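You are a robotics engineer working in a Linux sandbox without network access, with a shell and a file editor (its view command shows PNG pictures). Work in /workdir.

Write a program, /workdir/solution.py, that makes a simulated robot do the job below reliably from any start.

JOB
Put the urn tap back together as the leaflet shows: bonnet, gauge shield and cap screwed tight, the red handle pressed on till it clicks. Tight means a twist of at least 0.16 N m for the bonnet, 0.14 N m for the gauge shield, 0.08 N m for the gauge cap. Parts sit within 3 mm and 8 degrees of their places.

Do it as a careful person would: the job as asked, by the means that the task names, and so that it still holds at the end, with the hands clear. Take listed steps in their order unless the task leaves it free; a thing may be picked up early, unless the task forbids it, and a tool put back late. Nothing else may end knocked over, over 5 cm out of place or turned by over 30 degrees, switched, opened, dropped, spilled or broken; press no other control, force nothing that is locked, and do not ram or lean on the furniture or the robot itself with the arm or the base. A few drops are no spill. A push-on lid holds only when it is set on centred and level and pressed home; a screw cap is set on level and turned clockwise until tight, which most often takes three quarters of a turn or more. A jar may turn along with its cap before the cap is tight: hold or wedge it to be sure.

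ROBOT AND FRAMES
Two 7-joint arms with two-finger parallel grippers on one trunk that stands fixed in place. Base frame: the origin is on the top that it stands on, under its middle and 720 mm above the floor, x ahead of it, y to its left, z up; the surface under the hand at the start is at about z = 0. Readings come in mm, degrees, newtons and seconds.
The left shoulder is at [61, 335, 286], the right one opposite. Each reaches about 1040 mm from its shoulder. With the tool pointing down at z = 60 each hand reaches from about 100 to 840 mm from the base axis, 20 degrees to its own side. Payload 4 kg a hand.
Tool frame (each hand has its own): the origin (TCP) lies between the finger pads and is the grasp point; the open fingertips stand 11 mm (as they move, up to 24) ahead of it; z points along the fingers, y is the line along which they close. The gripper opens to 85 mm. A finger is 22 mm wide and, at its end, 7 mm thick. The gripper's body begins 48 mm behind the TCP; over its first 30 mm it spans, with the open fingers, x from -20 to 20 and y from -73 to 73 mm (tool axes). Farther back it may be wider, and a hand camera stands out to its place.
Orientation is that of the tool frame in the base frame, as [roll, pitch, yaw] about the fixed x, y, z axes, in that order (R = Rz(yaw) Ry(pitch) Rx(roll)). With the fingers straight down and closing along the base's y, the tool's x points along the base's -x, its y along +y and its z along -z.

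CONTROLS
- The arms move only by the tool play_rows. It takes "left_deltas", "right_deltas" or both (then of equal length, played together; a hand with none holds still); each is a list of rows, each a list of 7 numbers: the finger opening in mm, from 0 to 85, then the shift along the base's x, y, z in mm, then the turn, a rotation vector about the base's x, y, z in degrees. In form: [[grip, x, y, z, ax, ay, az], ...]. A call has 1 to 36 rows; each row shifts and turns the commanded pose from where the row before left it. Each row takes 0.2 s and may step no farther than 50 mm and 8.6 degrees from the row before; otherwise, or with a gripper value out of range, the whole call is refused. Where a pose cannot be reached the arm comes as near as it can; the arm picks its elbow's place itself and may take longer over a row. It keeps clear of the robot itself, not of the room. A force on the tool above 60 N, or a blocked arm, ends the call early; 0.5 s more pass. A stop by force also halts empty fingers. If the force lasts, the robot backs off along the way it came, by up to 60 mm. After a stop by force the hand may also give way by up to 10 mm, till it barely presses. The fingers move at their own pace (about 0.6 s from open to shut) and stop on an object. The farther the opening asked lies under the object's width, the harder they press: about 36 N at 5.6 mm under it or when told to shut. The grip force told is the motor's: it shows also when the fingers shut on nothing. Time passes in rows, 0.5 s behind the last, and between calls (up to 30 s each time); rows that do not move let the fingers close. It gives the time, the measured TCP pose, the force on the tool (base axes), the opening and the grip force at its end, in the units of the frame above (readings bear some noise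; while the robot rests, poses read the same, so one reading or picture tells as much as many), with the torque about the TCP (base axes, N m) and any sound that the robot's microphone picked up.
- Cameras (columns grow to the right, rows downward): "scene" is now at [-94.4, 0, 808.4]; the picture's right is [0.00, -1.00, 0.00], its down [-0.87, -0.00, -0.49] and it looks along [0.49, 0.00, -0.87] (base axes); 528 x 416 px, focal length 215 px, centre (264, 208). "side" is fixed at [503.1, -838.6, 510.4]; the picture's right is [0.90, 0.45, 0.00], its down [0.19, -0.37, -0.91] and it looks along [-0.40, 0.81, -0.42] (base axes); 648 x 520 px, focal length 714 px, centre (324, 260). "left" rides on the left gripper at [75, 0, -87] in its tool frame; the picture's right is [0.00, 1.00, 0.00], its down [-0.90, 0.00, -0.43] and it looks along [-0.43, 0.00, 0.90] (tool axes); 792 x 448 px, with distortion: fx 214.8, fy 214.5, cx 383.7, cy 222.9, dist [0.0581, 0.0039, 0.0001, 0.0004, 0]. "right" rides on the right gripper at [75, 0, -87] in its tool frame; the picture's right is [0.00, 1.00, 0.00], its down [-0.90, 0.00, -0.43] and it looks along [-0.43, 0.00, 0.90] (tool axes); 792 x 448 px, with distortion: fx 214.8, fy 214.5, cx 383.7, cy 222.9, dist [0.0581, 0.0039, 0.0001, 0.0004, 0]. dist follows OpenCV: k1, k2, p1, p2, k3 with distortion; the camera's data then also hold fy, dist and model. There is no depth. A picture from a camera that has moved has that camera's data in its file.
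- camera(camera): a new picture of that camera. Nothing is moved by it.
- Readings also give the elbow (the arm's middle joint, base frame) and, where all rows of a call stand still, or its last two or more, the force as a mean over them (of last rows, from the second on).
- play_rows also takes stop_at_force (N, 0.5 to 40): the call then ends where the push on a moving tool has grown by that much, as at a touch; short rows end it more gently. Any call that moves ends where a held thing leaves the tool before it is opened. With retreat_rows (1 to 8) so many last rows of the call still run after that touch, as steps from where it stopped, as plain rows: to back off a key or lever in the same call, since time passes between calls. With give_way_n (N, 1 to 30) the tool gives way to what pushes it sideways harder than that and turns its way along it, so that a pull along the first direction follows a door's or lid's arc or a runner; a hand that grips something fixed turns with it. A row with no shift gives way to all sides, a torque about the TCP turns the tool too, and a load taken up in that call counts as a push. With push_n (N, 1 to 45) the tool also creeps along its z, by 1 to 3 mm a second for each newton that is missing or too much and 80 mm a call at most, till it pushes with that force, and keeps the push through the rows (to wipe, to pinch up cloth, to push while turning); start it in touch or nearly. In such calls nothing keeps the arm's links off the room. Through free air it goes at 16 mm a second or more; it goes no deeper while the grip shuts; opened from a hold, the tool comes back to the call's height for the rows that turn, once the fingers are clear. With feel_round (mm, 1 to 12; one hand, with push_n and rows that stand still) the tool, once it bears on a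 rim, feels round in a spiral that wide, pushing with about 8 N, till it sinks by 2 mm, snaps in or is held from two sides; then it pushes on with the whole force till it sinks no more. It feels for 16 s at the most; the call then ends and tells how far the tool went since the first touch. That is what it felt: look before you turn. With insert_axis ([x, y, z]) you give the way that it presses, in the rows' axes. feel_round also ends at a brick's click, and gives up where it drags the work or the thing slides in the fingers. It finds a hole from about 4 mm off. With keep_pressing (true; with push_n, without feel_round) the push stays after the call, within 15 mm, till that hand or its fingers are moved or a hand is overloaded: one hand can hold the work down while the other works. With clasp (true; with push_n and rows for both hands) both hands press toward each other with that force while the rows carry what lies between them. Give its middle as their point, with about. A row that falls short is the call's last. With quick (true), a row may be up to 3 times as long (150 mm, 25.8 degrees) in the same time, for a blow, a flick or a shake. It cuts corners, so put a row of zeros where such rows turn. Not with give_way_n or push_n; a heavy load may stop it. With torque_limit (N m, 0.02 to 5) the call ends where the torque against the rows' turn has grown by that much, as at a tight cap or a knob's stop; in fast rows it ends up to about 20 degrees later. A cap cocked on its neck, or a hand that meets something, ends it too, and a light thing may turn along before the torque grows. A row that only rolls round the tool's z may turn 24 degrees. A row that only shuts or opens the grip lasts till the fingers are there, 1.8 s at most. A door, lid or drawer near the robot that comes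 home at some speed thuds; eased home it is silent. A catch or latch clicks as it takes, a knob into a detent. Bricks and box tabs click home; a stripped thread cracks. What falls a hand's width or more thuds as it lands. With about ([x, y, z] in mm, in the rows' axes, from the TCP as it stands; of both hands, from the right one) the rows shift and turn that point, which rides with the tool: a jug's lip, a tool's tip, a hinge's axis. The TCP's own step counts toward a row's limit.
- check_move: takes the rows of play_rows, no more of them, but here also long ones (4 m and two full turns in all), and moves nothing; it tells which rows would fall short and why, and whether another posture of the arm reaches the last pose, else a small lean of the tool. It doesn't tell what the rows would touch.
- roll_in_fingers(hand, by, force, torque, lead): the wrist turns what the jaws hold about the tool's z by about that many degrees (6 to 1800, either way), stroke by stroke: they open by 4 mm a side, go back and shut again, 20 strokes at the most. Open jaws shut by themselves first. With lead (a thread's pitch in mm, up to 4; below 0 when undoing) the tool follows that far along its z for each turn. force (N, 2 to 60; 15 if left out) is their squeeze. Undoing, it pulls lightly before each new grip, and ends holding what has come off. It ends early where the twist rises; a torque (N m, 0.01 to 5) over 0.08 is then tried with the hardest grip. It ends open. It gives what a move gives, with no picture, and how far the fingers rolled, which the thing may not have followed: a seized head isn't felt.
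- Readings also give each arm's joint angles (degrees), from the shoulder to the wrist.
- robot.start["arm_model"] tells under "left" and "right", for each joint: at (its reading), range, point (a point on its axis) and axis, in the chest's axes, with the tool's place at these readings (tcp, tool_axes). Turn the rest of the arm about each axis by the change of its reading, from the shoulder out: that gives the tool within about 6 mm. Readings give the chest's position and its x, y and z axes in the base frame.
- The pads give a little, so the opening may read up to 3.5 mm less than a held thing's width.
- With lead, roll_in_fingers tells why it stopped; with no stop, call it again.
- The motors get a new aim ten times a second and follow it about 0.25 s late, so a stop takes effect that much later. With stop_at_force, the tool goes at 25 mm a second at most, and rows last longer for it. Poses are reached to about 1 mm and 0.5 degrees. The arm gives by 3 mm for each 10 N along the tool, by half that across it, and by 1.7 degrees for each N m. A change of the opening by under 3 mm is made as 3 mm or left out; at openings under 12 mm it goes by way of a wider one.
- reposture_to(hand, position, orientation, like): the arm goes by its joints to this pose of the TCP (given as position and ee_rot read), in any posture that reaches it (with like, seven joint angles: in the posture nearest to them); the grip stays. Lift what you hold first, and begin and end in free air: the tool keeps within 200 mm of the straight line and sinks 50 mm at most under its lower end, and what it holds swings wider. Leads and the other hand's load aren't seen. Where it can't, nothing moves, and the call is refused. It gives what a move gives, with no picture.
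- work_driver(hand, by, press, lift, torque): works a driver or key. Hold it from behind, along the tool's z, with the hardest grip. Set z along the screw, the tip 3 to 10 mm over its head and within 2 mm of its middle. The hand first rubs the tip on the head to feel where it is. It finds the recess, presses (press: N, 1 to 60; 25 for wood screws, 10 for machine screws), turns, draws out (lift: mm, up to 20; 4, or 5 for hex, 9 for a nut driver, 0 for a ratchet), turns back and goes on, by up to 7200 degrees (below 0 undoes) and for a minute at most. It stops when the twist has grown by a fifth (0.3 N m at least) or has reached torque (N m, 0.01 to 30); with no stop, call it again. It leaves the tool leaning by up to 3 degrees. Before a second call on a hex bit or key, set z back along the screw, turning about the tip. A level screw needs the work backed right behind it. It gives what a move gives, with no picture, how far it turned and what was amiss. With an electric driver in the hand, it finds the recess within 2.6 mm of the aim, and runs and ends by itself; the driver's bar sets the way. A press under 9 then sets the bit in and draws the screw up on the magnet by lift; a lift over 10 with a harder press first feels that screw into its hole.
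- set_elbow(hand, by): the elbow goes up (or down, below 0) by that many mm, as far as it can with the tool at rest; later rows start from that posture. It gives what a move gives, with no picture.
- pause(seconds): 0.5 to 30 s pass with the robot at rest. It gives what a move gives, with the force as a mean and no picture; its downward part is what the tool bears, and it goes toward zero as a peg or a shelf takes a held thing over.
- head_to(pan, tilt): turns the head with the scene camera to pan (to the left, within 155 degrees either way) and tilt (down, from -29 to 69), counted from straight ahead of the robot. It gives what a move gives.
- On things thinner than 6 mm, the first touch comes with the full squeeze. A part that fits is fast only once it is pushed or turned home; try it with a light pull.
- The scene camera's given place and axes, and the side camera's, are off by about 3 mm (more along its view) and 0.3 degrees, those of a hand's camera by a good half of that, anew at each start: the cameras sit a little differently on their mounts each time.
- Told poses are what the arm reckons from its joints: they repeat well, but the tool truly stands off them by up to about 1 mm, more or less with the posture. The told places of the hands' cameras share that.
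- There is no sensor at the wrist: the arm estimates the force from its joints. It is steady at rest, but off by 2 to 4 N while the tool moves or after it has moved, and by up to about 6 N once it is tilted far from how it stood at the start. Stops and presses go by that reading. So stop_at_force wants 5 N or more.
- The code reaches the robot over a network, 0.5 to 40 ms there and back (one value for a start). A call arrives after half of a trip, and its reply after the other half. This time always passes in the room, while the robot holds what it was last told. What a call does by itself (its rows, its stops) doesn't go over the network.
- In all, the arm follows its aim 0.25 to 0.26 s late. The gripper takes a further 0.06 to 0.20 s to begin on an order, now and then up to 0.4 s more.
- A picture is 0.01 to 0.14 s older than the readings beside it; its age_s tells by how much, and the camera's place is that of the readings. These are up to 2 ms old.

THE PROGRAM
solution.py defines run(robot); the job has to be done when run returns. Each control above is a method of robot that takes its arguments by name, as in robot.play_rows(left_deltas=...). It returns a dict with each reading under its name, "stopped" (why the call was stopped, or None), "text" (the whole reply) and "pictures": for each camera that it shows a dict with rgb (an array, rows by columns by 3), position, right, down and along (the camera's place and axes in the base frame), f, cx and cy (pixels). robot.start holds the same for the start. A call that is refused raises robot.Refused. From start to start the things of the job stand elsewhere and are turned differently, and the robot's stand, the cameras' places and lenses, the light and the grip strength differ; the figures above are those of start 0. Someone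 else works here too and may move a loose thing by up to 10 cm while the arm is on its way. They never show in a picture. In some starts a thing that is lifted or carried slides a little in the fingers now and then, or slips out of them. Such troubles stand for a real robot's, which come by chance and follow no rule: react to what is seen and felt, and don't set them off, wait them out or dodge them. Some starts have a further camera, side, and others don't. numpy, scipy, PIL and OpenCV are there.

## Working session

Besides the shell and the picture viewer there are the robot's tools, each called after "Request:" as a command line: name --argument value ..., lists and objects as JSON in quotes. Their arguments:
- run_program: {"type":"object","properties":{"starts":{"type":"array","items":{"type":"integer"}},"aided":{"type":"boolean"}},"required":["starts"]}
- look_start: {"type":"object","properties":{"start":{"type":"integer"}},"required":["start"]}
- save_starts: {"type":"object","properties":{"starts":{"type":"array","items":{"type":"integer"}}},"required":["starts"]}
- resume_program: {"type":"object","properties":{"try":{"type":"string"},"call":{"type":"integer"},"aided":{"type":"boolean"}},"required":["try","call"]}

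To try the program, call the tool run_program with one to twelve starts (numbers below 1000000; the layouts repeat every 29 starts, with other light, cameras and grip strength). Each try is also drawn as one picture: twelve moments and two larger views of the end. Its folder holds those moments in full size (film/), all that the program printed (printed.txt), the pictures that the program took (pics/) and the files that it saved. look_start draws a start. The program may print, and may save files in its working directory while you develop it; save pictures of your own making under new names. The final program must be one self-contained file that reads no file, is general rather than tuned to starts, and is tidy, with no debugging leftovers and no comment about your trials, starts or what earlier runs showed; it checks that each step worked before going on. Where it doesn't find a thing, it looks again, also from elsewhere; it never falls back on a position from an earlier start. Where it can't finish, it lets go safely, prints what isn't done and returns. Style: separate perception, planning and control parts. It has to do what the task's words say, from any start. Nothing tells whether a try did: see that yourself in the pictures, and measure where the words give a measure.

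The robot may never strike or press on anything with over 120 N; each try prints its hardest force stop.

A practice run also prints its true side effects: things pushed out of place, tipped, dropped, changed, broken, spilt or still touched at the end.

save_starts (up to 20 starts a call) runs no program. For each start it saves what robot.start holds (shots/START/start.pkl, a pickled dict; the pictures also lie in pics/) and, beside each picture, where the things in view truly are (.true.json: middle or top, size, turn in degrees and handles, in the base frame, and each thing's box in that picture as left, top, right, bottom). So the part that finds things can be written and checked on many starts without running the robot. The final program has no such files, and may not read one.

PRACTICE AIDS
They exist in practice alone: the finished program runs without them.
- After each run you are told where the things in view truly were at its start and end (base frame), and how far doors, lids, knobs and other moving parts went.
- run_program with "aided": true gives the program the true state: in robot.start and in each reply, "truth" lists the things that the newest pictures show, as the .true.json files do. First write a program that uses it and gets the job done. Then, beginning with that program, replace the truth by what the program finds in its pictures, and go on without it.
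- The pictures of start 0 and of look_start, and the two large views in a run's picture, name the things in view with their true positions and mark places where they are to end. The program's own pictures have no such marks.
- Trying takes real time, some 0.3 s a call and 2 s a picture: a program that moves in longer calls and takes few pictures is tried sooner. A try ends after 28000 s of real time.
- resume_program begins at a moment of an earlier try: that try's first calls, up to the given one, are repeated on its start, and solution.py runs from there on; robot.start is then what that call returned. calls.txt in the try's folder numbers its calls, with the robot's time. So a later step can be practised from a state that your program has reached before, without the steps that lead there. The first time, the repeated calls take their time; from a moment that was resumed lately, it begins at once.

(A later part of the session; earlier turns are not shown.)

```bash
cd /workdir && cat src/i_plan.py
```

```text
PARK = (55, 420, 330, 0)  # stations of an arm: bearing, distance from its foot, height, twist
SURVEYS = ((PARK, (12, 270, 300, -12), (-35, 330, 300, 35), (-66, 260, 300, 50)),
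           ((100, 280, 300, -80), (30, 260, 300, -90), (-20, 260, 300, 90), (-50, 380, 300, 0), (-82, 260, 300, 90)))
STAND_OFF, HOVER, LEAST_ROOM, TRAVEL_ROOM, TRAVEL_HEIGHT = 45.0, 28.0, 3.0, 20.0, 60.0
SHOULDER_ROOM, UNDER_SHOULDER = 210.0, 170.0  # the tool keeps this far from the other arm's foot, or this low
ELBOW_ROOM = 80.0  # from the middle of the arm's links
EDGE_ROOM = 210.0  # parts are rather put down this far from the table's near edge
EASY = 4.5  # the cost up to which a plan is as good as any


@dataclass
class Plan:
    """Tool poses for one hand to go through, with its fingers at some opening."""
    hand: str
    poses: list
    cost: float
    opening: float = 0.0
    part: Pose = None  # where the part is taken to be
    direct: bool = False  # its grip is the one that the tap needs


def ranked(plans):
    return sorted((plan for plan in plans if plan.cost < np.inf), key=lambda plan: plan.cost)


def filled(poses, shift=15.0, spin=6.0):
    """The same way in steps of at most this shift and spin."""
    dense = [poses[0]]
    for a, b in zip(poses, poses[1:]):
        distance, angle = a.gap(b)
        dense += [a.toward(b, share) for share in np.linspace(0, 1, int(max(distance / shift, angle / spin) - 0.01) + 2)[1:]]
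    return dense


@dataclass(frozen=True)
class Grip:
    """A way to take a part that has some pose."""
    kind: Kind
    part: Pose
    yaw: float  # where the camera is
    lean: float = 0.0  # of the fingers, that way
    roll: float = 0.0  # of the fingers, to the side
    waist: float = 0.0  # where on the part; none for a grip from straight above, as the tap needs it

    @property
    def width(self):
        return self.kind.girth(self.waist) if self.waist else self.kind.width

    @property
    def opening(self):
        return self.width + (9 if self.roll else 14)

    @property
    def tool(self):
        kind, part, rolled = self.kind, self.part, turn(heading(self.yaw), self.roll)
        R = rolled @ tool_down(self.yaw) @ turn(Y, self.lean)
        if not self.waist:
            return Pose(part.apply(kind.grip * Z) - R[:, 2] * fingertips(self.width), R)
        if tilt_of(part) == 90:
            least = (2 * PAD_HALF * np.cos(np.radians(self.lean)) + 2.5) * (R[:, 2] @ part.axis < -0.5)
            middle = part.apply(min(max(self.waist, least), kind.height) * Z)
            depth = middle[2] - kind.place(part)[2] - 1.8 - abs(rolled[2, :2]).max() * (self.opening / 2 + 8)
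            corner = middle - depth / rolled[2, 2] * rolled[:, 2]
        else:
            foot = min(part.p[2], part.apply(kind.height * Z)[2])
            corner = part.apply(kind.middle) * LEVEL - 3 * np.sign(self.lean) * heading(self.yaw)
            corner += (foot + max(self.waist - 10, 1.8)) * Z
        return Pose(corner - R @ [-PAD_HALF * np.sign(self.lean), 0, fingertips(self.width)], R)

    @property
    def cost(self):
        """Of a grip that is less sure, or in which the part cannot be brought nearer to upright."""
        if not self.waist:
            return 0.0
        before, after = tilt_of(self.part), tilt_of(self.part.turned(righting(self.kind, self.tool, self.part)))
        return (3 + abs(abs(self.lean) - 51 * (after < before)) / 25 + 0.5 * (self.lean < 0)
                + 5 * (after == before > 0) + abs(self.roll) / 6 + 2 * (self.waist != self.kind.waists[0]))


def top_grips(kind, part):
    """Grips on an upright part from straight above."""
    yaws = np.arange(0, 360, 15) if kind.round else yaw_of(part) + np.array([0, 180])
    return [Grip(kind, part, yaw) for yaw in yaws if not tilt_of(part)]


def side_grips(kind, part):
    """Grips that only serve to move a part or to stand it up."""
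    if tilt_of(part) != 90:
        return [Grip(kind, part, yaw, lean, 0, kind.waists[0]) for yaw in range(0, 360, 15) for lean in range(-59, 72, 10)]
    ends = [part] + [part.turned(turn(Z, 180), part.apply(kind.middle))] * kind.two_ended
    choices = product(ends, yaw_of(part) + np.array([0, 180]), range(-60, 71, 10), range(-14, 15, 7), kind.waists)
    grips = (Grip(kind, *choice) for choice in choices)
    return [grip for grip in grips if grip.part.apply(grip.waist * Z)[2] > 0.7 * abs(grip.roll)]


def righting(kind, tool, part):
    """The rotation that brings a held part into its next resting posture: one nearer to upright if the grip allows."""
    def hand_stays_above(spin):
        corners = part.turned(spin, tool.p).apply(kind.shape.corners)
        return tool.turned(spin).apply(HAND_BODY)[:, 2].min() > corners[:, 2].min() + 2

    tilt, fingers = tilt_of(part), tool.axis * LEVEL
    upright = swing(part.axis, Z)
    if tilt == 0 or tilt == 90 and fingers @ part.axis < -0.55 and hand_stays_above(upright):
        return upright
    along = unit(part.axis * LEVEL if tilt == 90 else -fingers)
    lying = swing(part.axis, along - np.tan(np.radians(kind.dip)) * Z)
    if tilt == 180 and not (np.linalg.norm(fingers) > 0.55 and hand_stays_above(lying)):
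        return swing(part.axis, -Z)
    return lying


class Planner:
    """Proposes ways for the hands, the best first. It moves nothing."""

    def __init__(self, scene, models):
        self.scene, self.models = scene, models

    def clearances(self, poses, points, but=None):
        """For each tool pose, how near points in the tool's frame come to anything; well below 0 if into the table."""
        placed = np.array([pose.apply(points) for pose in poses])
        return np.where(placed[..., 2].min(1) > -0.5, self.scene.room(placed, but).min(1), -5)

    def crowding(self, poses, points, but=None, leeway=0.0):
        """The cost of coming near things; infinite if too near."""
        room = self.clearances(poses, points, but).min() + leeway
        return np.inf if room < LEAST_ROOM else 8 / room

    def meets_tap(self, poses, points):
        """Whether points in the tool's frame touch the tap, which does not give way, in one of some poses."""
        placed = np.array([pose.apply(points) for pose in poses])
        return any(shape.distance(pose.local(placed)).min() < 0 for shape, pose in self.scene.assembly())

    def arm_stays_clear(self, hand, joints, poses):
        """Whether elbow and forearm keep off the things on the table while the tool goes through poses."""
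        room = self.scene.from_clutter(self.models[hand].sweep(joints, filled(poses, 30, 8))).min(0)
        return room.min() > min(room[0] - 3, ELBOW_ROOM)

    def other_foot(self, hand):
        return next(model.foot for other, model in self.models.items() if other != hand)

    def strain(self, hand, poses):
        """The cost of the most awkward pose, and of coming near the other arm; infinite if one is out of reach."""
        nearest = min(level_distance(pose.backed(by).p, self.other_foot(hand)) for pose in poses for by in (40, 150, 300))
        return self.models[hand].strain(poses).max() + (150 / nearest) ** 4

    def climbs(self, hand, pose, height):
        """Ways from a pose to a height: straight up, or slanting to stay in reach or away from the other shoulder."""
        model, top = self.models[hand], pose.at_height(height)
        if not model.within_reach([top]):
            levels = model.within_reach([pose] + [pose.at_height(z) for z in np.arange(pose.p[2], height, 10)])
            erect = top.turned(swing(top.axis, -Z))
            tops = [top.shifted(-model.overreach(top)) for top in filled([top, erect])]
            return [[(levels or [pose])[-1], (model.within_reach(tops) or tops[::-1])[0]]]
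        away = (pose.p - self.other_foot(hand)) * LEVEL
        lacking = SHOULDER_ROOM - np.linalg.norm(away)
        slanting = [pose.at_height(max(pose.p[2], UNDER_SHOULDER)), top.shifted(lacking * unit(away))]
        return [slanting] * bool(lacking > 0 and height > UNDER_SHOULDER) + [[top]]

    def routes(self, hand, start, twist, goal, points, lowest):
        """Clear ways from start to goal, each in three legs: up, round the arm's foot, and up or down."""
        first, last = self.clearances([start, goal], points) - 1
        far = level_distance(start.p, goal.p) > 100
        for height in np.arange(max(start.p[2], lowest * far), max(start.p[2] + 1, 460), 25):
            for up, down in product(self.climbs(hand, start, height), self.climbs(hand, goal, height)):
                arc = self.models[hand].arc(up[-1], down[-1], twist)
                across = filled([up[-1], *arc])
                places = np.array([pose.p for pose in across])
                needed = np.minimum(first + 0.15 * level_distance(places, start.p), last + 0.15 * level_distance(places, goal.p))
                if (min(pose.apply(points)[:, 2].min() for pose in across) > TRAVEL_HEIGHT * far
                        and (self.clearances(across, points) > np.minimum(needed, TRAVEL_ROOM)).all()
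                        and self.clearances(filled([start, *up]), points).min() > min(first, 6)
                        and self.clearances(filled([goal, *down]), points).min() > min(last, 6)):
                    yield [up, arc, [*down[:-1], goal]]

    def overhead(self, tool, points, room):
        """The lowest pose beside and above a tool's pose that has the camera where the tool was, or None."""
        for up in (0, 30, 60, 90):
            look = tool.shifted(up * Z - CAMERA_OFFSET * unit(tool.R[:, 0] * LEVEL))
            if self.clearances(filled([look, tool.shifted(up * Z)]), points).min() > room:
                return look
        return None

    def takes(self, name, grips, hands, leeway=0.0):
        """Plans to take a part: a pose to look at it from, two to come near it, the grip, and two to lift it."""
        plans = []
        for grip in grips:
            tool, points = grip.tool, hand_points(grip.opening)
            lifted = tool.shifted((20 if grip.kind.clear and not tilt_of(grip.part) else 4) * Z)
            near, out = tool.backed(STAND_OFF), lifted.backed(STAND_OFF)
            way = [tool, lifted, *filled([tool.backed(8), near, out])]
            cost = self.crowding(way, points, name, leeway)
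            if (cost == np.inf or grip.kind.shape.distance(grip.part.local(tool.apply(points))).min() < 0
                    or leeway and self.meets_tap(way, np.vstack([points, hand_points(grip.width)]))):
                continue
            look = tool.backed(100) if grip.waist else self.overhead(tool.backed(60), points, 6)
            between = look and (look if grip.waist else near.at_height(look.p[2]))
            if look and self.crowding(filled([between, near]), points, name) < 2:
                plans += [Plan(hand, [look, between, near, tool, lifted, out], cost + grip.cost + self.strain(hand, [look, tool]),
                               grip.opening, grip.part, not grip.waist) for hand in hands]
        return ranked(plans)

    def fetches(self, name, inserters):
        """Plans to take a loose part: for the tap if that is easy, else also to put it down better.

        The last of them are for a part that is hemmed in, where the fingers have to feel their way.
        """
        kind, part = PARTS[name], self.scene.loose[name]
        for leeway in (0, 3.5, 7):
            direct = self.takes(name, top_grips(kind, part), inserters, leeway)
            yield from (plan for plan in direct if plan.cost < EASY)
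            others = self.takes(name, side_grips(kind, part), HANDS, leeway)
            yield from ranked(others + [plan for plan in direct if plan.cost >= EASY])

    def spots(self, hands, near, tried):
        """Free places on the table from which one of these hands easily takes a part, the best of the untried first."""
        spots = GROUND[::12, ::12][ndimage.uniform_filter(np.float32(self.scene.free), 25, mode="constant")[::12, ::12] > 0.93]
        spots = spots[level_distance(spots, self.scene.tap.p) < 330]
        room = np.min([self.scene.room(spots + z * Z) for z in (10, 50, 100)], axis=0)
        reach = np.min([abs(level_distance(spots, self.models[hand].foot) - 440) for hand in hands], axis=0)
        feet = np.min([level_distance(spots, pose.p) for _, pose in self.scene.fixed], axis=0)
        cost = level_distance(spots, near) / 300 + (reach / 170) ** 4 + (150 / feet) ** 4 + (ROOM_MOST - room) / 10
        cost += (np.maximum(EDGE_ROOM - (spots - GROUND[0, 0])[:, 0], 0) / 60) ** 2
        cost += sum(2.0 * (level_distance(spots, place) < 45) for place in tried)
        return spots[room > 35][np.argsort(cost[room > 35])]

    def set_downs(self, hand, tool, load, opening, inserters, tried=()):
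        """Plans to put a held part where it is better taken again: a pose above, the one to let go at, one to leave by."""
        kind, empty, loaded = load.kind, hand_points(opening + 12), hand_points(opening, load)
        tool = tool.turned(righting(kind, tool, tool @ load.pose))
        for spot in islice(self.spots(inserters, tool.p, tried), 0, 60, 2):
            plans = []
            for yaw in range(0, 360, 30):
                down = tool.turned(turn(Z, yaw))
                lowest = min((down @ load.pose).apply(kind.shape.corners)[:, 2].min(), down.apply(empty)[:, 2].min() - 1)
                down = down.shifted(spot - (down @ load.pose).apply(kind.middle) * LEVEL - lowest * Z)
                poses = [down.shifted(35 * Z), down, down.backed(STAND_OFF + 10)]
                cost = self.strain(hand, poses)
                if cost < np.inf:
                    cost += self.crowding(poses[:1], loaded) + self.crowding(poses, empty)
                    part = down @ load.pose
                    plans.append(Plan(hand, poses, cost, opening + 12, kind.resting(tilt_of(part), spot, yaw_of(part))))
            for plan in ranked(plans)[:4]:
                if plan.cost < EASY and self.promising(load.name, plan.part, inserters):
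                    yield plan

    def promising(self, name, part, inserters):
        """Whether a part in this pose can be taken in a grip that gets it on, and that would be chosen."""
        if not tilt_of(part):
            return any(plan.cost < EASY for plan in self.takes(name, top_grips(PARTS[name], part), inserters))
        return any(plan.cost < EASY + 3 for grip in side_grips(PARTS[name], part) if grip.cost < EASY
                   for plan in self.takes(name, [grip], HANDS))

    def insertions(self, step, hand, load=None):
        """Plans to bring a part into the tap: a pose to look down on its place, two above it, and the lowest."""
        kind, tap = PARTS[step.part], self.scene.tap
        load = load or Load(step.part, Grip(kind, at(), 0).tool.inverse())
        empty, loaded = hand_points(kind.width + 12), hand_points(kind.width, load)
        plans = []
        for yaw in yaw_of(tap) + np.arange(0, 360, 15 if kind.round else 180):
            R = swing(tool_down(yaw) @ load.pose.axis, Z) @ tool_down(yaw)
            hover, lowest = (Pose(tap.apply([step.x, 0, z]) - R @ load.pose.p, R) for z in (step.clears + HOVER, step.rests))
            look = self.overhead(hover, loaded, 12)
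            if look:
                room = self.clearances([lowest.backed(by) for by in (4, 20, 45)], empty, step.over).min()
                cost = self.strain(hand, [look, lowest]) + (2 / room if room > 2 else np.inf) + (look.p[2] - hover.p[2]) / 90
                plans.append(Plan(hand, [look, hover.at_height(look.p[2]), hover, lowest], cost, kind.width + 12))
        return ranked(plans)

    def extractions(self, step, part, hands):
        """Plans to take a part out of the tap again: a pose beside its place, two above the part, and the grip."""
        off = (part.p - self.scene.tap.apply([step.x, 0, step.rests])) * (not step.sunk)
        for plan in ranked(plan for hand in hands for plan in self.insertions(step, hand)):
            look, *above, lowest = plan.poses
            yield Plan(plan.hand, [look, *(pose.shifted(off * LEVEL) for pose in above),
                                   lowest.shifted(off * LEVEL + max(off[2], 1) * Z)], plan.cost, plan.opening)

    def inspections(self, step):
        """Plans to look at a part's place from aside, and then from straight above."""
        return ranked(Plan(hand, plan.poses[2::-1], plan.cost, plan.opening)
                      for hand in HANDS for plan in self.insertions(step, hand))
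```

```bash
cd /workdir && cat src/c_models.py; cat wrap.py; cat dev.py
```

```text
# ======================================================================================
# Models of the tap, its parts and the robot
# ======================================================================================


def ring(radius, low, high, bore=None):
    """An upright cylinder of which only the top face gives sharp edges."""
    return Lathe([(low, radius), (high, radius)], [(high - 26, bore), (high, bore)] if bore else (),
                 rings=[(high, r) for r in (radius, bore) if r], sides=False)


@dataclass
class Kind:
    """What is known of a thing beforehand. Its frame has the origin in the middle of its underside."""
    label: str
    shape: Shape
    colour: str
    grip: float = 0.0  # the fingertips' height on it when it is taken from straight above
    waists: tuple = ()  # the heights at which it can be taken in any other way, the best first
    squeeze: float = 0.0  # the opening to ask for
    dip: float = 0.0  # how far its axis slopes when it lies
    two_ended: bool = False  # either end may be up
    soft: bool = False  # it gives between the fingers
    level: float = 99.0  # its colour is looked for no higher than this
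    crisp: tuple = (0, 0)  # standing and lying, it shows at least this share of its edges from close by

    def __post_init__(self):
        corners = self.shape.corners
        self.height = corners[:, 2].max()
        self.middle = self.height / 2 * Z
        self.round = all(isinstance(piece, Lathe) for piece, _ in self.shape.pieces)
        self.clear = self.colour == "glass"  # standing, it shows little but its top rim
        self.long = np.ptp(corners, axis=0).max() > 45

    def girth(self, height):
        """Across it at a height."""
        return 2 * self.shape.corners[abs(self.shape.corners[:, 2] - height) < 9, 0].max(
            initial=self.shape.pieces[0][0].radius(height))

    @property
    def width(self):
        """Across it where it is taken from straight above."""
        return self.girth(self.waists[0]) if self.round else 2 * self.shape.pieces[1][0].high[1]

    def resting(self, tilt, place=np.zeros(3), yaw=0.0, on_edge=False):
        """Its pose when it rests with its middle over a place: upright (0), lying (90) or upside down (180)."""
        flat = tilt == 90 and not on_edge
        R = turn(Z, yaw) @ turn(Y, tilt + self.dip * flat) @ turn(Z, 90 * flat)
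        return Pose(place - R @ self.middle * LEVEL - (self.shape.corners @ R[2]).min() * Z, R)

    def place(self, pose):
        """The place under its middle, on the table or on the tap's base plate, when it rests in this pose."""
        raised = pose.apply(self.shape.corners)[:, 2].min() > 0.7 * PLATE_TOP
        return pose.apply(self.middle) * LEVEL + raised * PLATE_TOP * Z


WIDE_RIM, NARROW_RIM, NARROW_X = 72.0, 90.0, 67.9  # the tap's frame stands under its wide socket, x along the pipe
PLATE, PLATE_TOP = Block([-33.9, -33.4, 0], [135, 33.4, 6.5]), 8.0
LETTERING = Block([14, -34, 0], [86, -14, PLATE_TOP])

TAP = Kind("tap body", Shape(
    PLATE, Block([106.5, -19.5, 7], [117.3, 19.5, 71.5]),
    ring(15.3, 40, WIDE_RIM, 12.1), (ring(11.9, 40, NARROW_RIM, 8.1), at(NARROW_X)),
    *[(ring(4.7, 6, 12), at(x, y)) for x in (-24.1, 126.8) for y in (-25, 25)],
    plain=[(Lathe([(0, 11), (105, 11)]), at(z=48, R=turn(Y, 90))), Block([96, -16, 32], [106, 16, 64]),
           Lathe([(18, 8), (40, 8)])], spacing=2.0), "navy", level=6)
BLOCK = Kind("draining block", Shape(Block([-50, -20, 0], [50, 20, 18]), (ring(4.2, 6, 18), at(-25)),
                                     (ring(7.5, 6, 18), at(25)), spacing=2.0), "white")
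TUBE_IN_BLOCK = at(25, 0, 4)

PARTS = dict(  # in the order in which they are looked for, the plainest to see first
    bonnet=Kind("bonnet", Shape(Lathe(
        [(0, 20.2), (23, 20.3), (41.5, 14)], [(0, 16.5), (14, 16.5), (28, 4.6), (41.5, 4.6)],
        rings=[(0, 20.2), (0, 16.5), (41.5, 14), (41.5, 4.6)])), "black", grip=8, waists=(14, 3), squeeze=30),
    cap=Kind("gauge cap", Shape(Lathe(
        [(0, 15.7), (13.5, 15.7), (15, 14.2)], [(0, 12.8), (11, 12.8)], rings=[(0, 15.7), (0, 12.8), (15, 14.2)])),
        "yellow", grip=3, waists=(9, 2), crisp=(0.65, 0.45)),
    cup=Kind("seat cup", Shape(Lathe([(0, 8.5), (3, 10.6), (22, 10.6)], [(6, 4.8), (22, 4.8)])),
             "blue", grip=14, waists=(16, 4), squeeze=16.5, soft=True),
    handle=Kind("tap handle", Shape(Lathe([(0, 10), (16.2, 10)], [(0, 5), (12, 5)]),
                                    Block([-6.9, -4.7, 16.2], [6.9, 4.7, 49.4], 3.7)), "red", grip=20, waists=(12, 42), dip=8.7),
    seal=Kind("gauge seal", Shape(Lathe([(0, 7), (8, 7)], [(0, 3), (8, 3)]), spacing=0.8),
              "orange", grip=4, waists=(6,), squeeze=8, two_ended=True, soft=True),
    stem=Kind("valve stem", Shape(Lathe(
        [(0, 3.1), (2, 4), (14, 4), (14, 7.9), (17.3, 7.9), (17.3, 4), (50.7, 4), (52.5, 3.1)],
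        rings=[(0, 3.1), (14, 7.9), (17.3, 7.9), (17.3, 4), (52.3, 3.3)])), "green", grip=30, waists=(38,), dip=6.7, level=12),
    shield=Kind("gauge shield", Shape(Lathe(
        [(0, 15.8), (14, 15.8), (14, 11.8), (96, 11.8)], [(0, 12.5), (10, 12.5), (10, 8.5), (96, 8.5)])),
        "metal", grip=76, waists=(81, 55, 7), dip=2.8),
    spring=Kind("valve spring", Shape(Lathe([(0, 7.2), (16, 7.2)], [(0, 5.3), (16, 5.3)])),
                "metal", grip=4, waists=(10,), squeeze=8, two_ended=True, crisp=(0.58, 0)),
    tube=Kind("sight tube", Shape(Lathe([(0, 7), (100, 7)], [(0, 5.3), (100, 5.3)])),
              "glass", grip=76, waists=(85, 50), squeeze=10, two_ended=True),
)


@dataclass(frozen=True)
class Step:
    """One picture of the leaflet: a part, its place along the pipe, and the heights of its underside on its way in."""
    part: str
    x: float
    meets: float  # where it first has to fit into or over something
    rests: float  # where it is let go, or its thread begins
    home: float  # where it ends
    over: str = ""  # the part that it has to fit first; otherwise that is the socket
    centred: float = 0.0  # where it has to be over the socket's middle, if that differs
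    torque: float = 0.0  # the twist that it is screwed down with, N m
    clicks: bool = False
    play: float = 2.5  # how far above where it rests it may stop and still be in
    slack: float = 3.0  # how far above its place it may seem to be in a picture
    sunk: bool = False  # it ends out of the light, deep in its socket

    @property
    def clears(self):
        """The height of what stands in its place before it."""
        return step_of(self.over).home + PARTS[self.over].height if self.over else self.meets


STEPS = (Step("cup", 0, WIDE_RIM, 58.5, 57.5),
         Step("stem", 0, 79.5, 66, 65.5, over="cup", slack=3.5),
         Step("spring", 0, 118, 85, 83, over="stem", slack=5),
         Step("bonnet", 0, 80.5, 69.5, 64.3, over="stem", centred=73, torque=0.3, play=5),
         Step("handle", 0, 118, 109, 106, over="stem", clicks=True, slack=6),
         Step("seal", NARROW_X, NARROW_RIM, 86.3, 66, play=1.4, sunk=True),
         Step("tube", NARROW_X, NARROW_RIM, 74.3, 74, slack=7),
         Step("shield", NARROW_X, 165, 88, 82, over="tube", centred=94, torque=0.3, play=6),
         Step("cap", NARROW_X, 178, 177, 172, over="shield", torque=0.2, play=4))


def step_of(name):
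    return next(step for step in STEPS if step.part == name)


MAST = Shape(Lathe([(0, 50), (45, 50)]), Lathe([(45, 38), (85, 38)]), Block([-105, -27, 85], [77, 27, 105]),
             (Lathe([(0, 18), (660, 18)]), at(z=105, R=turn(Y, -14))))
ARM_FOOT = Shape(Lathe([(0, 48), (290, 48)]))

CAMERA_OFFSET, PAD_HALF = 75.0, 11.0  # along the tool's x
HAND_BODY = np.vstack(
    [block.skin(14) for block in (Block([20, -17, -116], [99, 17, -78]), Block([-64, -25, -119], [-38, 25, -76]),
                                  Block([-45, -48, -174], [79, 48, -141]))]
    + [ring_samples(44 if z > -170 else 54, z, 22)[0] for z in range(-95, -370, -22)])
FINGER_EDGES = np.array([
    [[10.32, 48.62, 8.04], [9.83, 42.35, 8.48]], [[8.15, 42.65, 10.84], [-4.46, 42.65, 11.04]],
    [[-11.2, 42.65, 5.08], [-11.26, 42.65, -23.98]], [[10.17, 49.48, 2.24], [11.1, 48.51, 7.34]],
    [[6.67, 55.95, -21.04], [6.93, 55.62, -5.07]], [[16.74, 33.31, -62.78], [16.71, 40.26, -54.6]],
    [[9.62, 14.66, -48.32], [9.47, 7.72, -48.25]], [[9.65, 6.94, -48.6], [9.55, 0.95, -50.16]],
    [[6.19, 66.94, -32.74], [6.69, 60.49, -30.93]], [[-12.43, 62.28, -39.45], [-12.41, 60.82, -50.65]],
    [[7.62, 22.65, -53.93], [7.76, 20.14, -51.74]], [[7.53, 19.47, -51.19], [7.52, 16.09, -49.72]],
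    [[11.52, 72.04, -56.12], [11.49, 74.04, -40.6]]])


def fingertips(opening):
    """How far the fingertips stand ahead of the TCP."""
    return np.sqrt(57.5 ** 2 - (37 - (85.4 - opening) / 2) ** 2) - 33


def finger_blocks(opening):
    """Pads, knuckles and links of both fingers, in the tool frame."""
    tip, y = fingertips(opening), opening / 2
    one = [([-PAD_HALF, y, tip - 8], [PAD_HALF, y + 8, tip]), ([-PAD_HALF, y, tip - 38], [PAD_HALF, y + 13, tip - 8]),
           ([-20, y, tip - 58], [20, y + 32, tip - 38]), ([-20, 0, -95], [20, max(y + 32, 64), tip - 58])]
    return [Block(low, high) for low, high in one] + [
        Block([low[0], -high[1], low[2]], [high[0], -low[1], high[2]]) for low, high in one]


def hand_points(opening, load=None):
    """Points all over a hand and what it holds, in the tool frame."""
    points = [HAND_BODY] + [block.skin(8 if block.high[0] < 20 else 14) for block in finger_blocks(opening)]
    if load:
        points.append(load.pose.apply(load.kind.shape.corners[::2]))
    return np.vstack(points)


@dataclass
class Load:
    """A part in a hand, with its pose in the tool frame."""
    name: str
    pose: Pose
    last_place: np.ndarray = None  # of its middle in the room, while it was held

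    @property
    def kind(self):
        return PARTS[self.name]


class Trouble(Exception):
    """Something did not go as planned."""


# ---------------- development wrapper (not part of the final program)
import pickle as _pk, time as _tm, traceback as _tb, threading as _th
np.set_printoptions(precision=1, suppress=True, linewidth=220)
_LONG = dict(cup='seat cup', stem='valve stem', spring='valve spring', bonnet='bonnet', handle='tap handle', seal='gauge seal',
             tube='sight tube', shield='gauge shield', cap='gauge cap')
_D = SimpleNamespace(out=None, pics=[], events=[], truth={}, n=0, t=0.0, depth=0, start=None)


def _say(*a):
    print('%3d %6.1f' % (_D.n, _D.t), *a, file=_D.out, flush=True)


class _Proxy:
    def __init__(s, robot):
        s._r, s.start, s.Refused = robot, robot.start, robot.Refused

    def __getattr__(s, name):
        def call(**k):
            _D.n += 1
            try:
                r = getattr(s._r, name)(**k)
            except s.Refused as e:
                _say('REFUSED', name, str(e)[:200])
                raise
            for t in r.get('truth') or []:
                _D.truth[t['name']] = dict(t, n=_D.n)
            if name == 'check_move':
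                if 'every row is in reach' not in r['text']:
                    _say('check_move NO', r['text'][:160].replace('\n', ' '))
                return r
            _D.t = r.get('t', _D.t)
            if name == 'camera':
                p = dict(r['pictures'][k['camera']])
                r['pictures'][k['camera']]['rgb'] = rgb = np.asarray(p['rgb'], np.uint8)
                p['rgb'] = cv2.imencode('.png', rgb)[1]
                _D.pics.append(dict(p, n=_D.n, key=rgb[::50, ::50].tobytes(), truth=r.get('truth')))
                _say('PIC', len(_D.pics) - 1, k['camera'])
                return r
            h = k.get('hand') or ('left' if 'left_deltas' in k else 'right')
            rows = k.get(h + '_deltas')
            m = __import__('re').search(r'hardest press[^:]*: *([0-9.]+)', r['text'])
            if m and m.group(1) != getattr(_D, 'hard', '0'): _D.hard = m.group(1); _say('HARDEST', _D.hard); print('ARM PRESS', _D.hard, 'at call', _D.n)
            if 'short' in r['text'] or 'reach' in r['text']: _say('TEXT', r['text'][r['text'].find('head pan'):][:400].replace('\n', ' '))
            o = {a: b for a, b in k.items() if not a.endswith('_deltas') and a not in ('hand', 'like', 'position', 'orientation')}
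            f = lambda a: np.array(r[h + a])
            _say(h[0], name[:4], (len(rows), np.sum(rows, 0)[1:4]) if rows else '', o or '', '->', f('_position'), 'F', f('_wrist_force'),
                 'w', r[h + '_width'], r[h + '_grasp_force'], 'q', np.round(f('_joint angles')).astype(int).tolist(), (r['stopped'] or '')[:90],
                 r.get('heard') or '', r.get('fingers rolled', ''))
            return r
        return call


def _pack(x):
    if isinstance(x, View):
        key = x.rgb[::50, ::50].tobytes()
        return ('view', next((i for i, p in enumerate(_D.pics) if p['key'] == key), -1), x.pose.p, x.pose.R, cv2.imencode('.png', x.covered)[1])
    if isinstance(x, Pose): return ('pose', x.p, x.R)
    if isinstance(x, Load): return ('load', x.name, _pack(x.pose), x.last_place)
    if isinstance(x, Step): return ('step', x.part)
    if isinstance(x, Kind): return ('kind', x.label)
    if isinstance(x, Match): return ('match', _pack(x.pose), x.score, x.colour)
    if isinstance(x, (list, tuple)): return [_pack(a) for a in x]
    if isinstance(x, dict): return {a: _pack(b) for a, b in x.items()}
    return x


def _desc(name, pose):
    if not pose: return 'none'
    k = PARTS[name]; t = _D.truth.get(_LONG[name])
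    s = '%s tilt %.0f yaw %.0f' % (pose.apply(k.middle), angle_between(pose.axis, Z), yaw_of(pose))
    return s + (' TRUE %s tilt %s (n%d)' % (t['centre'], t['tilt'], t['n']) if t else '')


def _trace(cls, name, report):
    inner = getattr(cls, name)
    def outer(self, *a, **k):
        state = _pack({f: getattr(self, f) for f in ('tap', 'block', 'loose', 'fitted', 'ruled_out', 'handled', 'wall')})
        args, t = _pack(a), _tm.process_time()
        _D.depth += 1
        try:
            r = inner(self, *a, **k)
        finally:
            _D.depth -= 1
        if not _D.depth:
            _D.events.append(dict(what=name, n=_D.n, state=state, args=args, result=_pack(r), truth=dict(_D.truth)))
            if name == 'survey' and self.clutter is not None:
                _D.events[-1]['maps'] = (self.free, self.clutter.clip(-100, 120).round().astype(np.int8), self.strange)
            _say('E%d' % (len(_D.events) - 1), name.upper(), '%.1fs' % (_tm.process_time() - t), report(self, r, *a))
        return r
    setattr(cls, name, outer)


_trace(Scene, 'survey', lambda s, r, *a: 'wall %s tap %s block %s\n' % (s.wall, s.tap and (s.tap.p, round(yaw_of(s.tap), 1)), s.block and s.block.p)
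       + '\n'.join('      %s %s' % (n, _desc(n, s.loose.get(n))) for n in PARTS if n not in s.fitted))
_trace(Scene, 'sight', lambda s, r, n, *a: n + ' ' + _desc(n, s.loose.get(n)))
_trace(Scene, 'sight_load', lambda s, r, load, v, tool, *a: '%s slid %s %.2f %.2f held %s ax %s | %s' % (load.name, r, s.dbg[0].score, s.dbg[1].score, load.pose.p, load.pose.axis * 57.3, _desc(load.name, tool @ load.pose)))
_trace(Scene, 'sight_target', lambda s, r, *a: 'meets %s rests %s tap %s' % (*r, s.tap.p))
for _n in ('sight_fitted',):
    if hasattr(Scene, _n):
        _trace(Scene, _n, lambda s, r, step, *a: '%s %s | %s' % (step.part, r, _desc(step.part, s.fitted.get(step.part) or s.loose.get(step.part))))
_mit = Scene.match_in_tap
def _mit2(s, n, g, *a):
    o = _mit(s, n, g, *a); r = s.dbg; _say('MATCH score %.2f col %.2f off %s | %s' % (r.score, r.colour, r.pose.p - g.p, _desc(n, r.pose))); return o
Scene.match_in_tap = _mit2


def _mark(name, report=lambda *a: ''):
    inner = getattr(Assembler, name)
    def outer(self, *a, **k):
        _say('>>', name, report(*a, **k))
        try:
            return inner(self, *a, **k)
        except Trouble as e:
            _say('!! TROUBLE in', name, e)
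            raise
    setattr(Assembler, name, outer)


_mark('assemble', lambda step, *a: '=================== ' + step.part)
_mark('take', lambda n, p, *a: '%s cost %.1f lean %.0f' % (p.hand, p.cost, angle_between(p.poses[3].axis, -Z)))
for _n in ('take_back', 'set_down', 'lower', 'inspect', 'recover', 'survey'):
    _mark(_n, lambda *a, **k: '')
_run = run


def run(robot):
    _D.out = open('trace.txt', 'w')
    for t in robot.start.get('truth') or []:
        _D.truth[t['name']] = dict(t, n=0)
    try:
        _run(_Proxy(robot))
    except BaseException:
        _say(_tb.format_exc())
        print(_tb.format_exc()[-600:])
    finally:
        print('calls', _D.n, 't', _D.t, 'cpu %.0f' % _tm.process_time())
        for i in range(0, len(_D.pics), 50): _pk.dump(_D.pics[i:i + 50], open('recpics%03d.pkl' % i, 'wb'))
        _pk.dump(dict(events=_D.events, start={k: v for k, v in robot.start.items() if k != 'pictures'}), open('rec.pkl', 'wb'))
import pickle,glob,json,sys,time
from sheet import sheet
np.set_printoptions(precision=2,suppress=True,linewidth=200)
def tri(obs):
    A=np.zeros((3,3));b=np.zeros(3)
    for v,px in obs:
        d=v.rays([px])[0];M=np.eye(3)-np.outer(d,d);A+=M;b+=M@v.pose.p
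    p=np.linalg.solve(A,b)
    return p,[np.linalg.norm(v.project(p)-px).round(1) for v,px in obs]
def loadpic(f):
    d=json.load(open(f[:-4]+'.json')); d['rgb']=cv2.imread(f)[:,:,::-1].copy(); return d
def toolpose(r,h): return Pose(np.array(r[h+'_position'],float), Rotation.from_euler('xyz',r[h+'_ee_rot'],degrees=True).as_matrix())
def zoom(v,centre,half=50,k=5,pts=(),gain=1.0,cols=((0,0,255),(255,0,0),(0,255,255),(255,0,255))):
    c=np.round(v.project(np.array(centre,float)) if len(centre)==3 else centre).astype(int)
    hx,hy=(half,half) if np.isscalar(half) else half
    M=np.array([[k,0,(hx-c[0])*k],[0,k,(hy-c[1])*k]],float)
    im=cv2.warpAffine(cv2.convertScaleAbs(v.rgb[:,:,::-1],alpha=gain),M,(int(2*hx*k),int(2*hy*k)),flags=cv2.INTER_CUBIC)
    for P,col in zip(pts,cols):
        P=np.asarray(P,float)
        if len(P)==0: continue
        for u in (v.project(P) if P.shape[-1]==3 else P).reshape(-1,2):
            u=M@[*u,1]
            if abs(u).max()<5000: cv2.circle(im,(int(u[0]*8),int(u[1]*8)),8,col,-1,cv2.LINE_AA,3)
    return im
def circ(c,r,n=60,R=np.eye(3)):
    a=np.linspace(0,2*np.pi,n,endpoint=False); return np.array(c)+r*np.stack([np.cos(a),np.sin(a),0*a],1)@R.T
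def seg(a,b,n=20): return np.linspace(np.array(a,float),np.array(b,float),n)
def boxpts(lo,hi,n=15):
    c=np.array([[x,y,z] for x in (lo[0],hi[0]) for y in (lo[1],hi[1]) for z in (lo[2],hi[2])],float)
    return np.vstack([seg(c[i],c[j],n) for i in range(8) for j in range(i) if bin(i^j).count('1')==1])
from scipy.optimize import least_squares
MOUNT={'left':Pose(np.array([74.5,0.2,-86.7]),Rotation.from_matrix(np.array([[0,1,0],[-.903,0,-.43],[-.43,0,.903]]).T).as_matrix())}
def delta(v): return Pose(np.array(v[:3],float),Rotation.from_rotvec(np.radians(v[3:6])).as_matrix())
def paramfit(build,x0,views,prior=None,reaches=(5,3,2,1.5,1.5,1.2),verbose=True):
    """build(x,k,eye=None)->(shape,pose,campose); numeric fit with fixed sample topology per round"""
    x=np.array(x0,float)
    def raw(x,k):
        sh,pose,cp=build(x,k); eye=pose.local(cp.p)
        S=[]
        for piece,pp in sh.drawn:
            S.append(rawedges(piece,pp.local(eye),pp))
        p,t=joined(S); return sh,pose,cp,eye,p,t
    for reach in reaches:
        data=[]
        for k,v in enumerate(views):
            sh,pose,cp,eye,p,t=raw(x,k); v.pose=cp
            keep=~sh.hides(p,eye)&v.sees(v.project(pose.apply(p)))
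            u,n=v.normals(pose.apply(p[keep]),t[keep]@pose.R.T)
            o,w=v.nearest_edges(u,n,reach); data.append((keep,u+o[:,None]*n,n,np.sqrt(w/(1+(o/max(reach/3,0.35))**2))))
        def res(y):
            R=[]
            for k,v in enumerate(views):
                sh,pose,cp,eye,p,t=raw(y,k); v.pose=cp; keep,u,n,w=data[k]
                R.append(w*((v.project(pose.apply(p[keep]))-u)*n).sum(1))
            if prior is not None: R.append((y-x0)/np.array(prior)*0.8)
            return np.concatenate(R)
        r=least_squares(res,x,max_nfev=3,method='trf',x_scale='jac'); x=r.x
        res(x)
    if verbose: print('median res',np.median(abs(r.fun)))
    return x,data
def rawedges(piece,eye,pp):
    def ls(a,b,n): 
        return a+(np.arange(n)[:,None]+.5)/n*(b-a),np.tile(unit(b-a),(n,1))
    if isinstance(piece,Block):
        S=[ls(piece.corners[i],piece.corners[i|b],24) for i in range(8) for b in (1,2,4) if not i&b]
    else:
        a=np.linspace(0,2*np.pi,48,endpoint=False)
        S=[(np.column_stack([r*np.cos(a),r*np.sin(a),h+0*a]),np.column_stack([-np.sin(a),np.cos(a),0*a])) for h,r in piece.rings]
        for (h0,r0),(h1,r1) in zip(piece.outline,piece.outline[1:]):
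            if piece.sides and h1-h0>0.01:
                c=(r0+(r1-r0)/(h1-h0)*(eye[2]-h0))/max(np.hypot(*eye[:2]),1e-6)
                for s in (-1,1):
                    out=heading(bearing(eye)+s*np.degrees(np.arccos(np.clip(c,-1,1))))
                    k=1 if abs(c)<1 else 0.5
                    S.append(ls(k*r0*out+h0*Z,k*r1*out+h1*Z,12))
    p,t=joined(S); return pp.apply(p),t@pp.R.T
```

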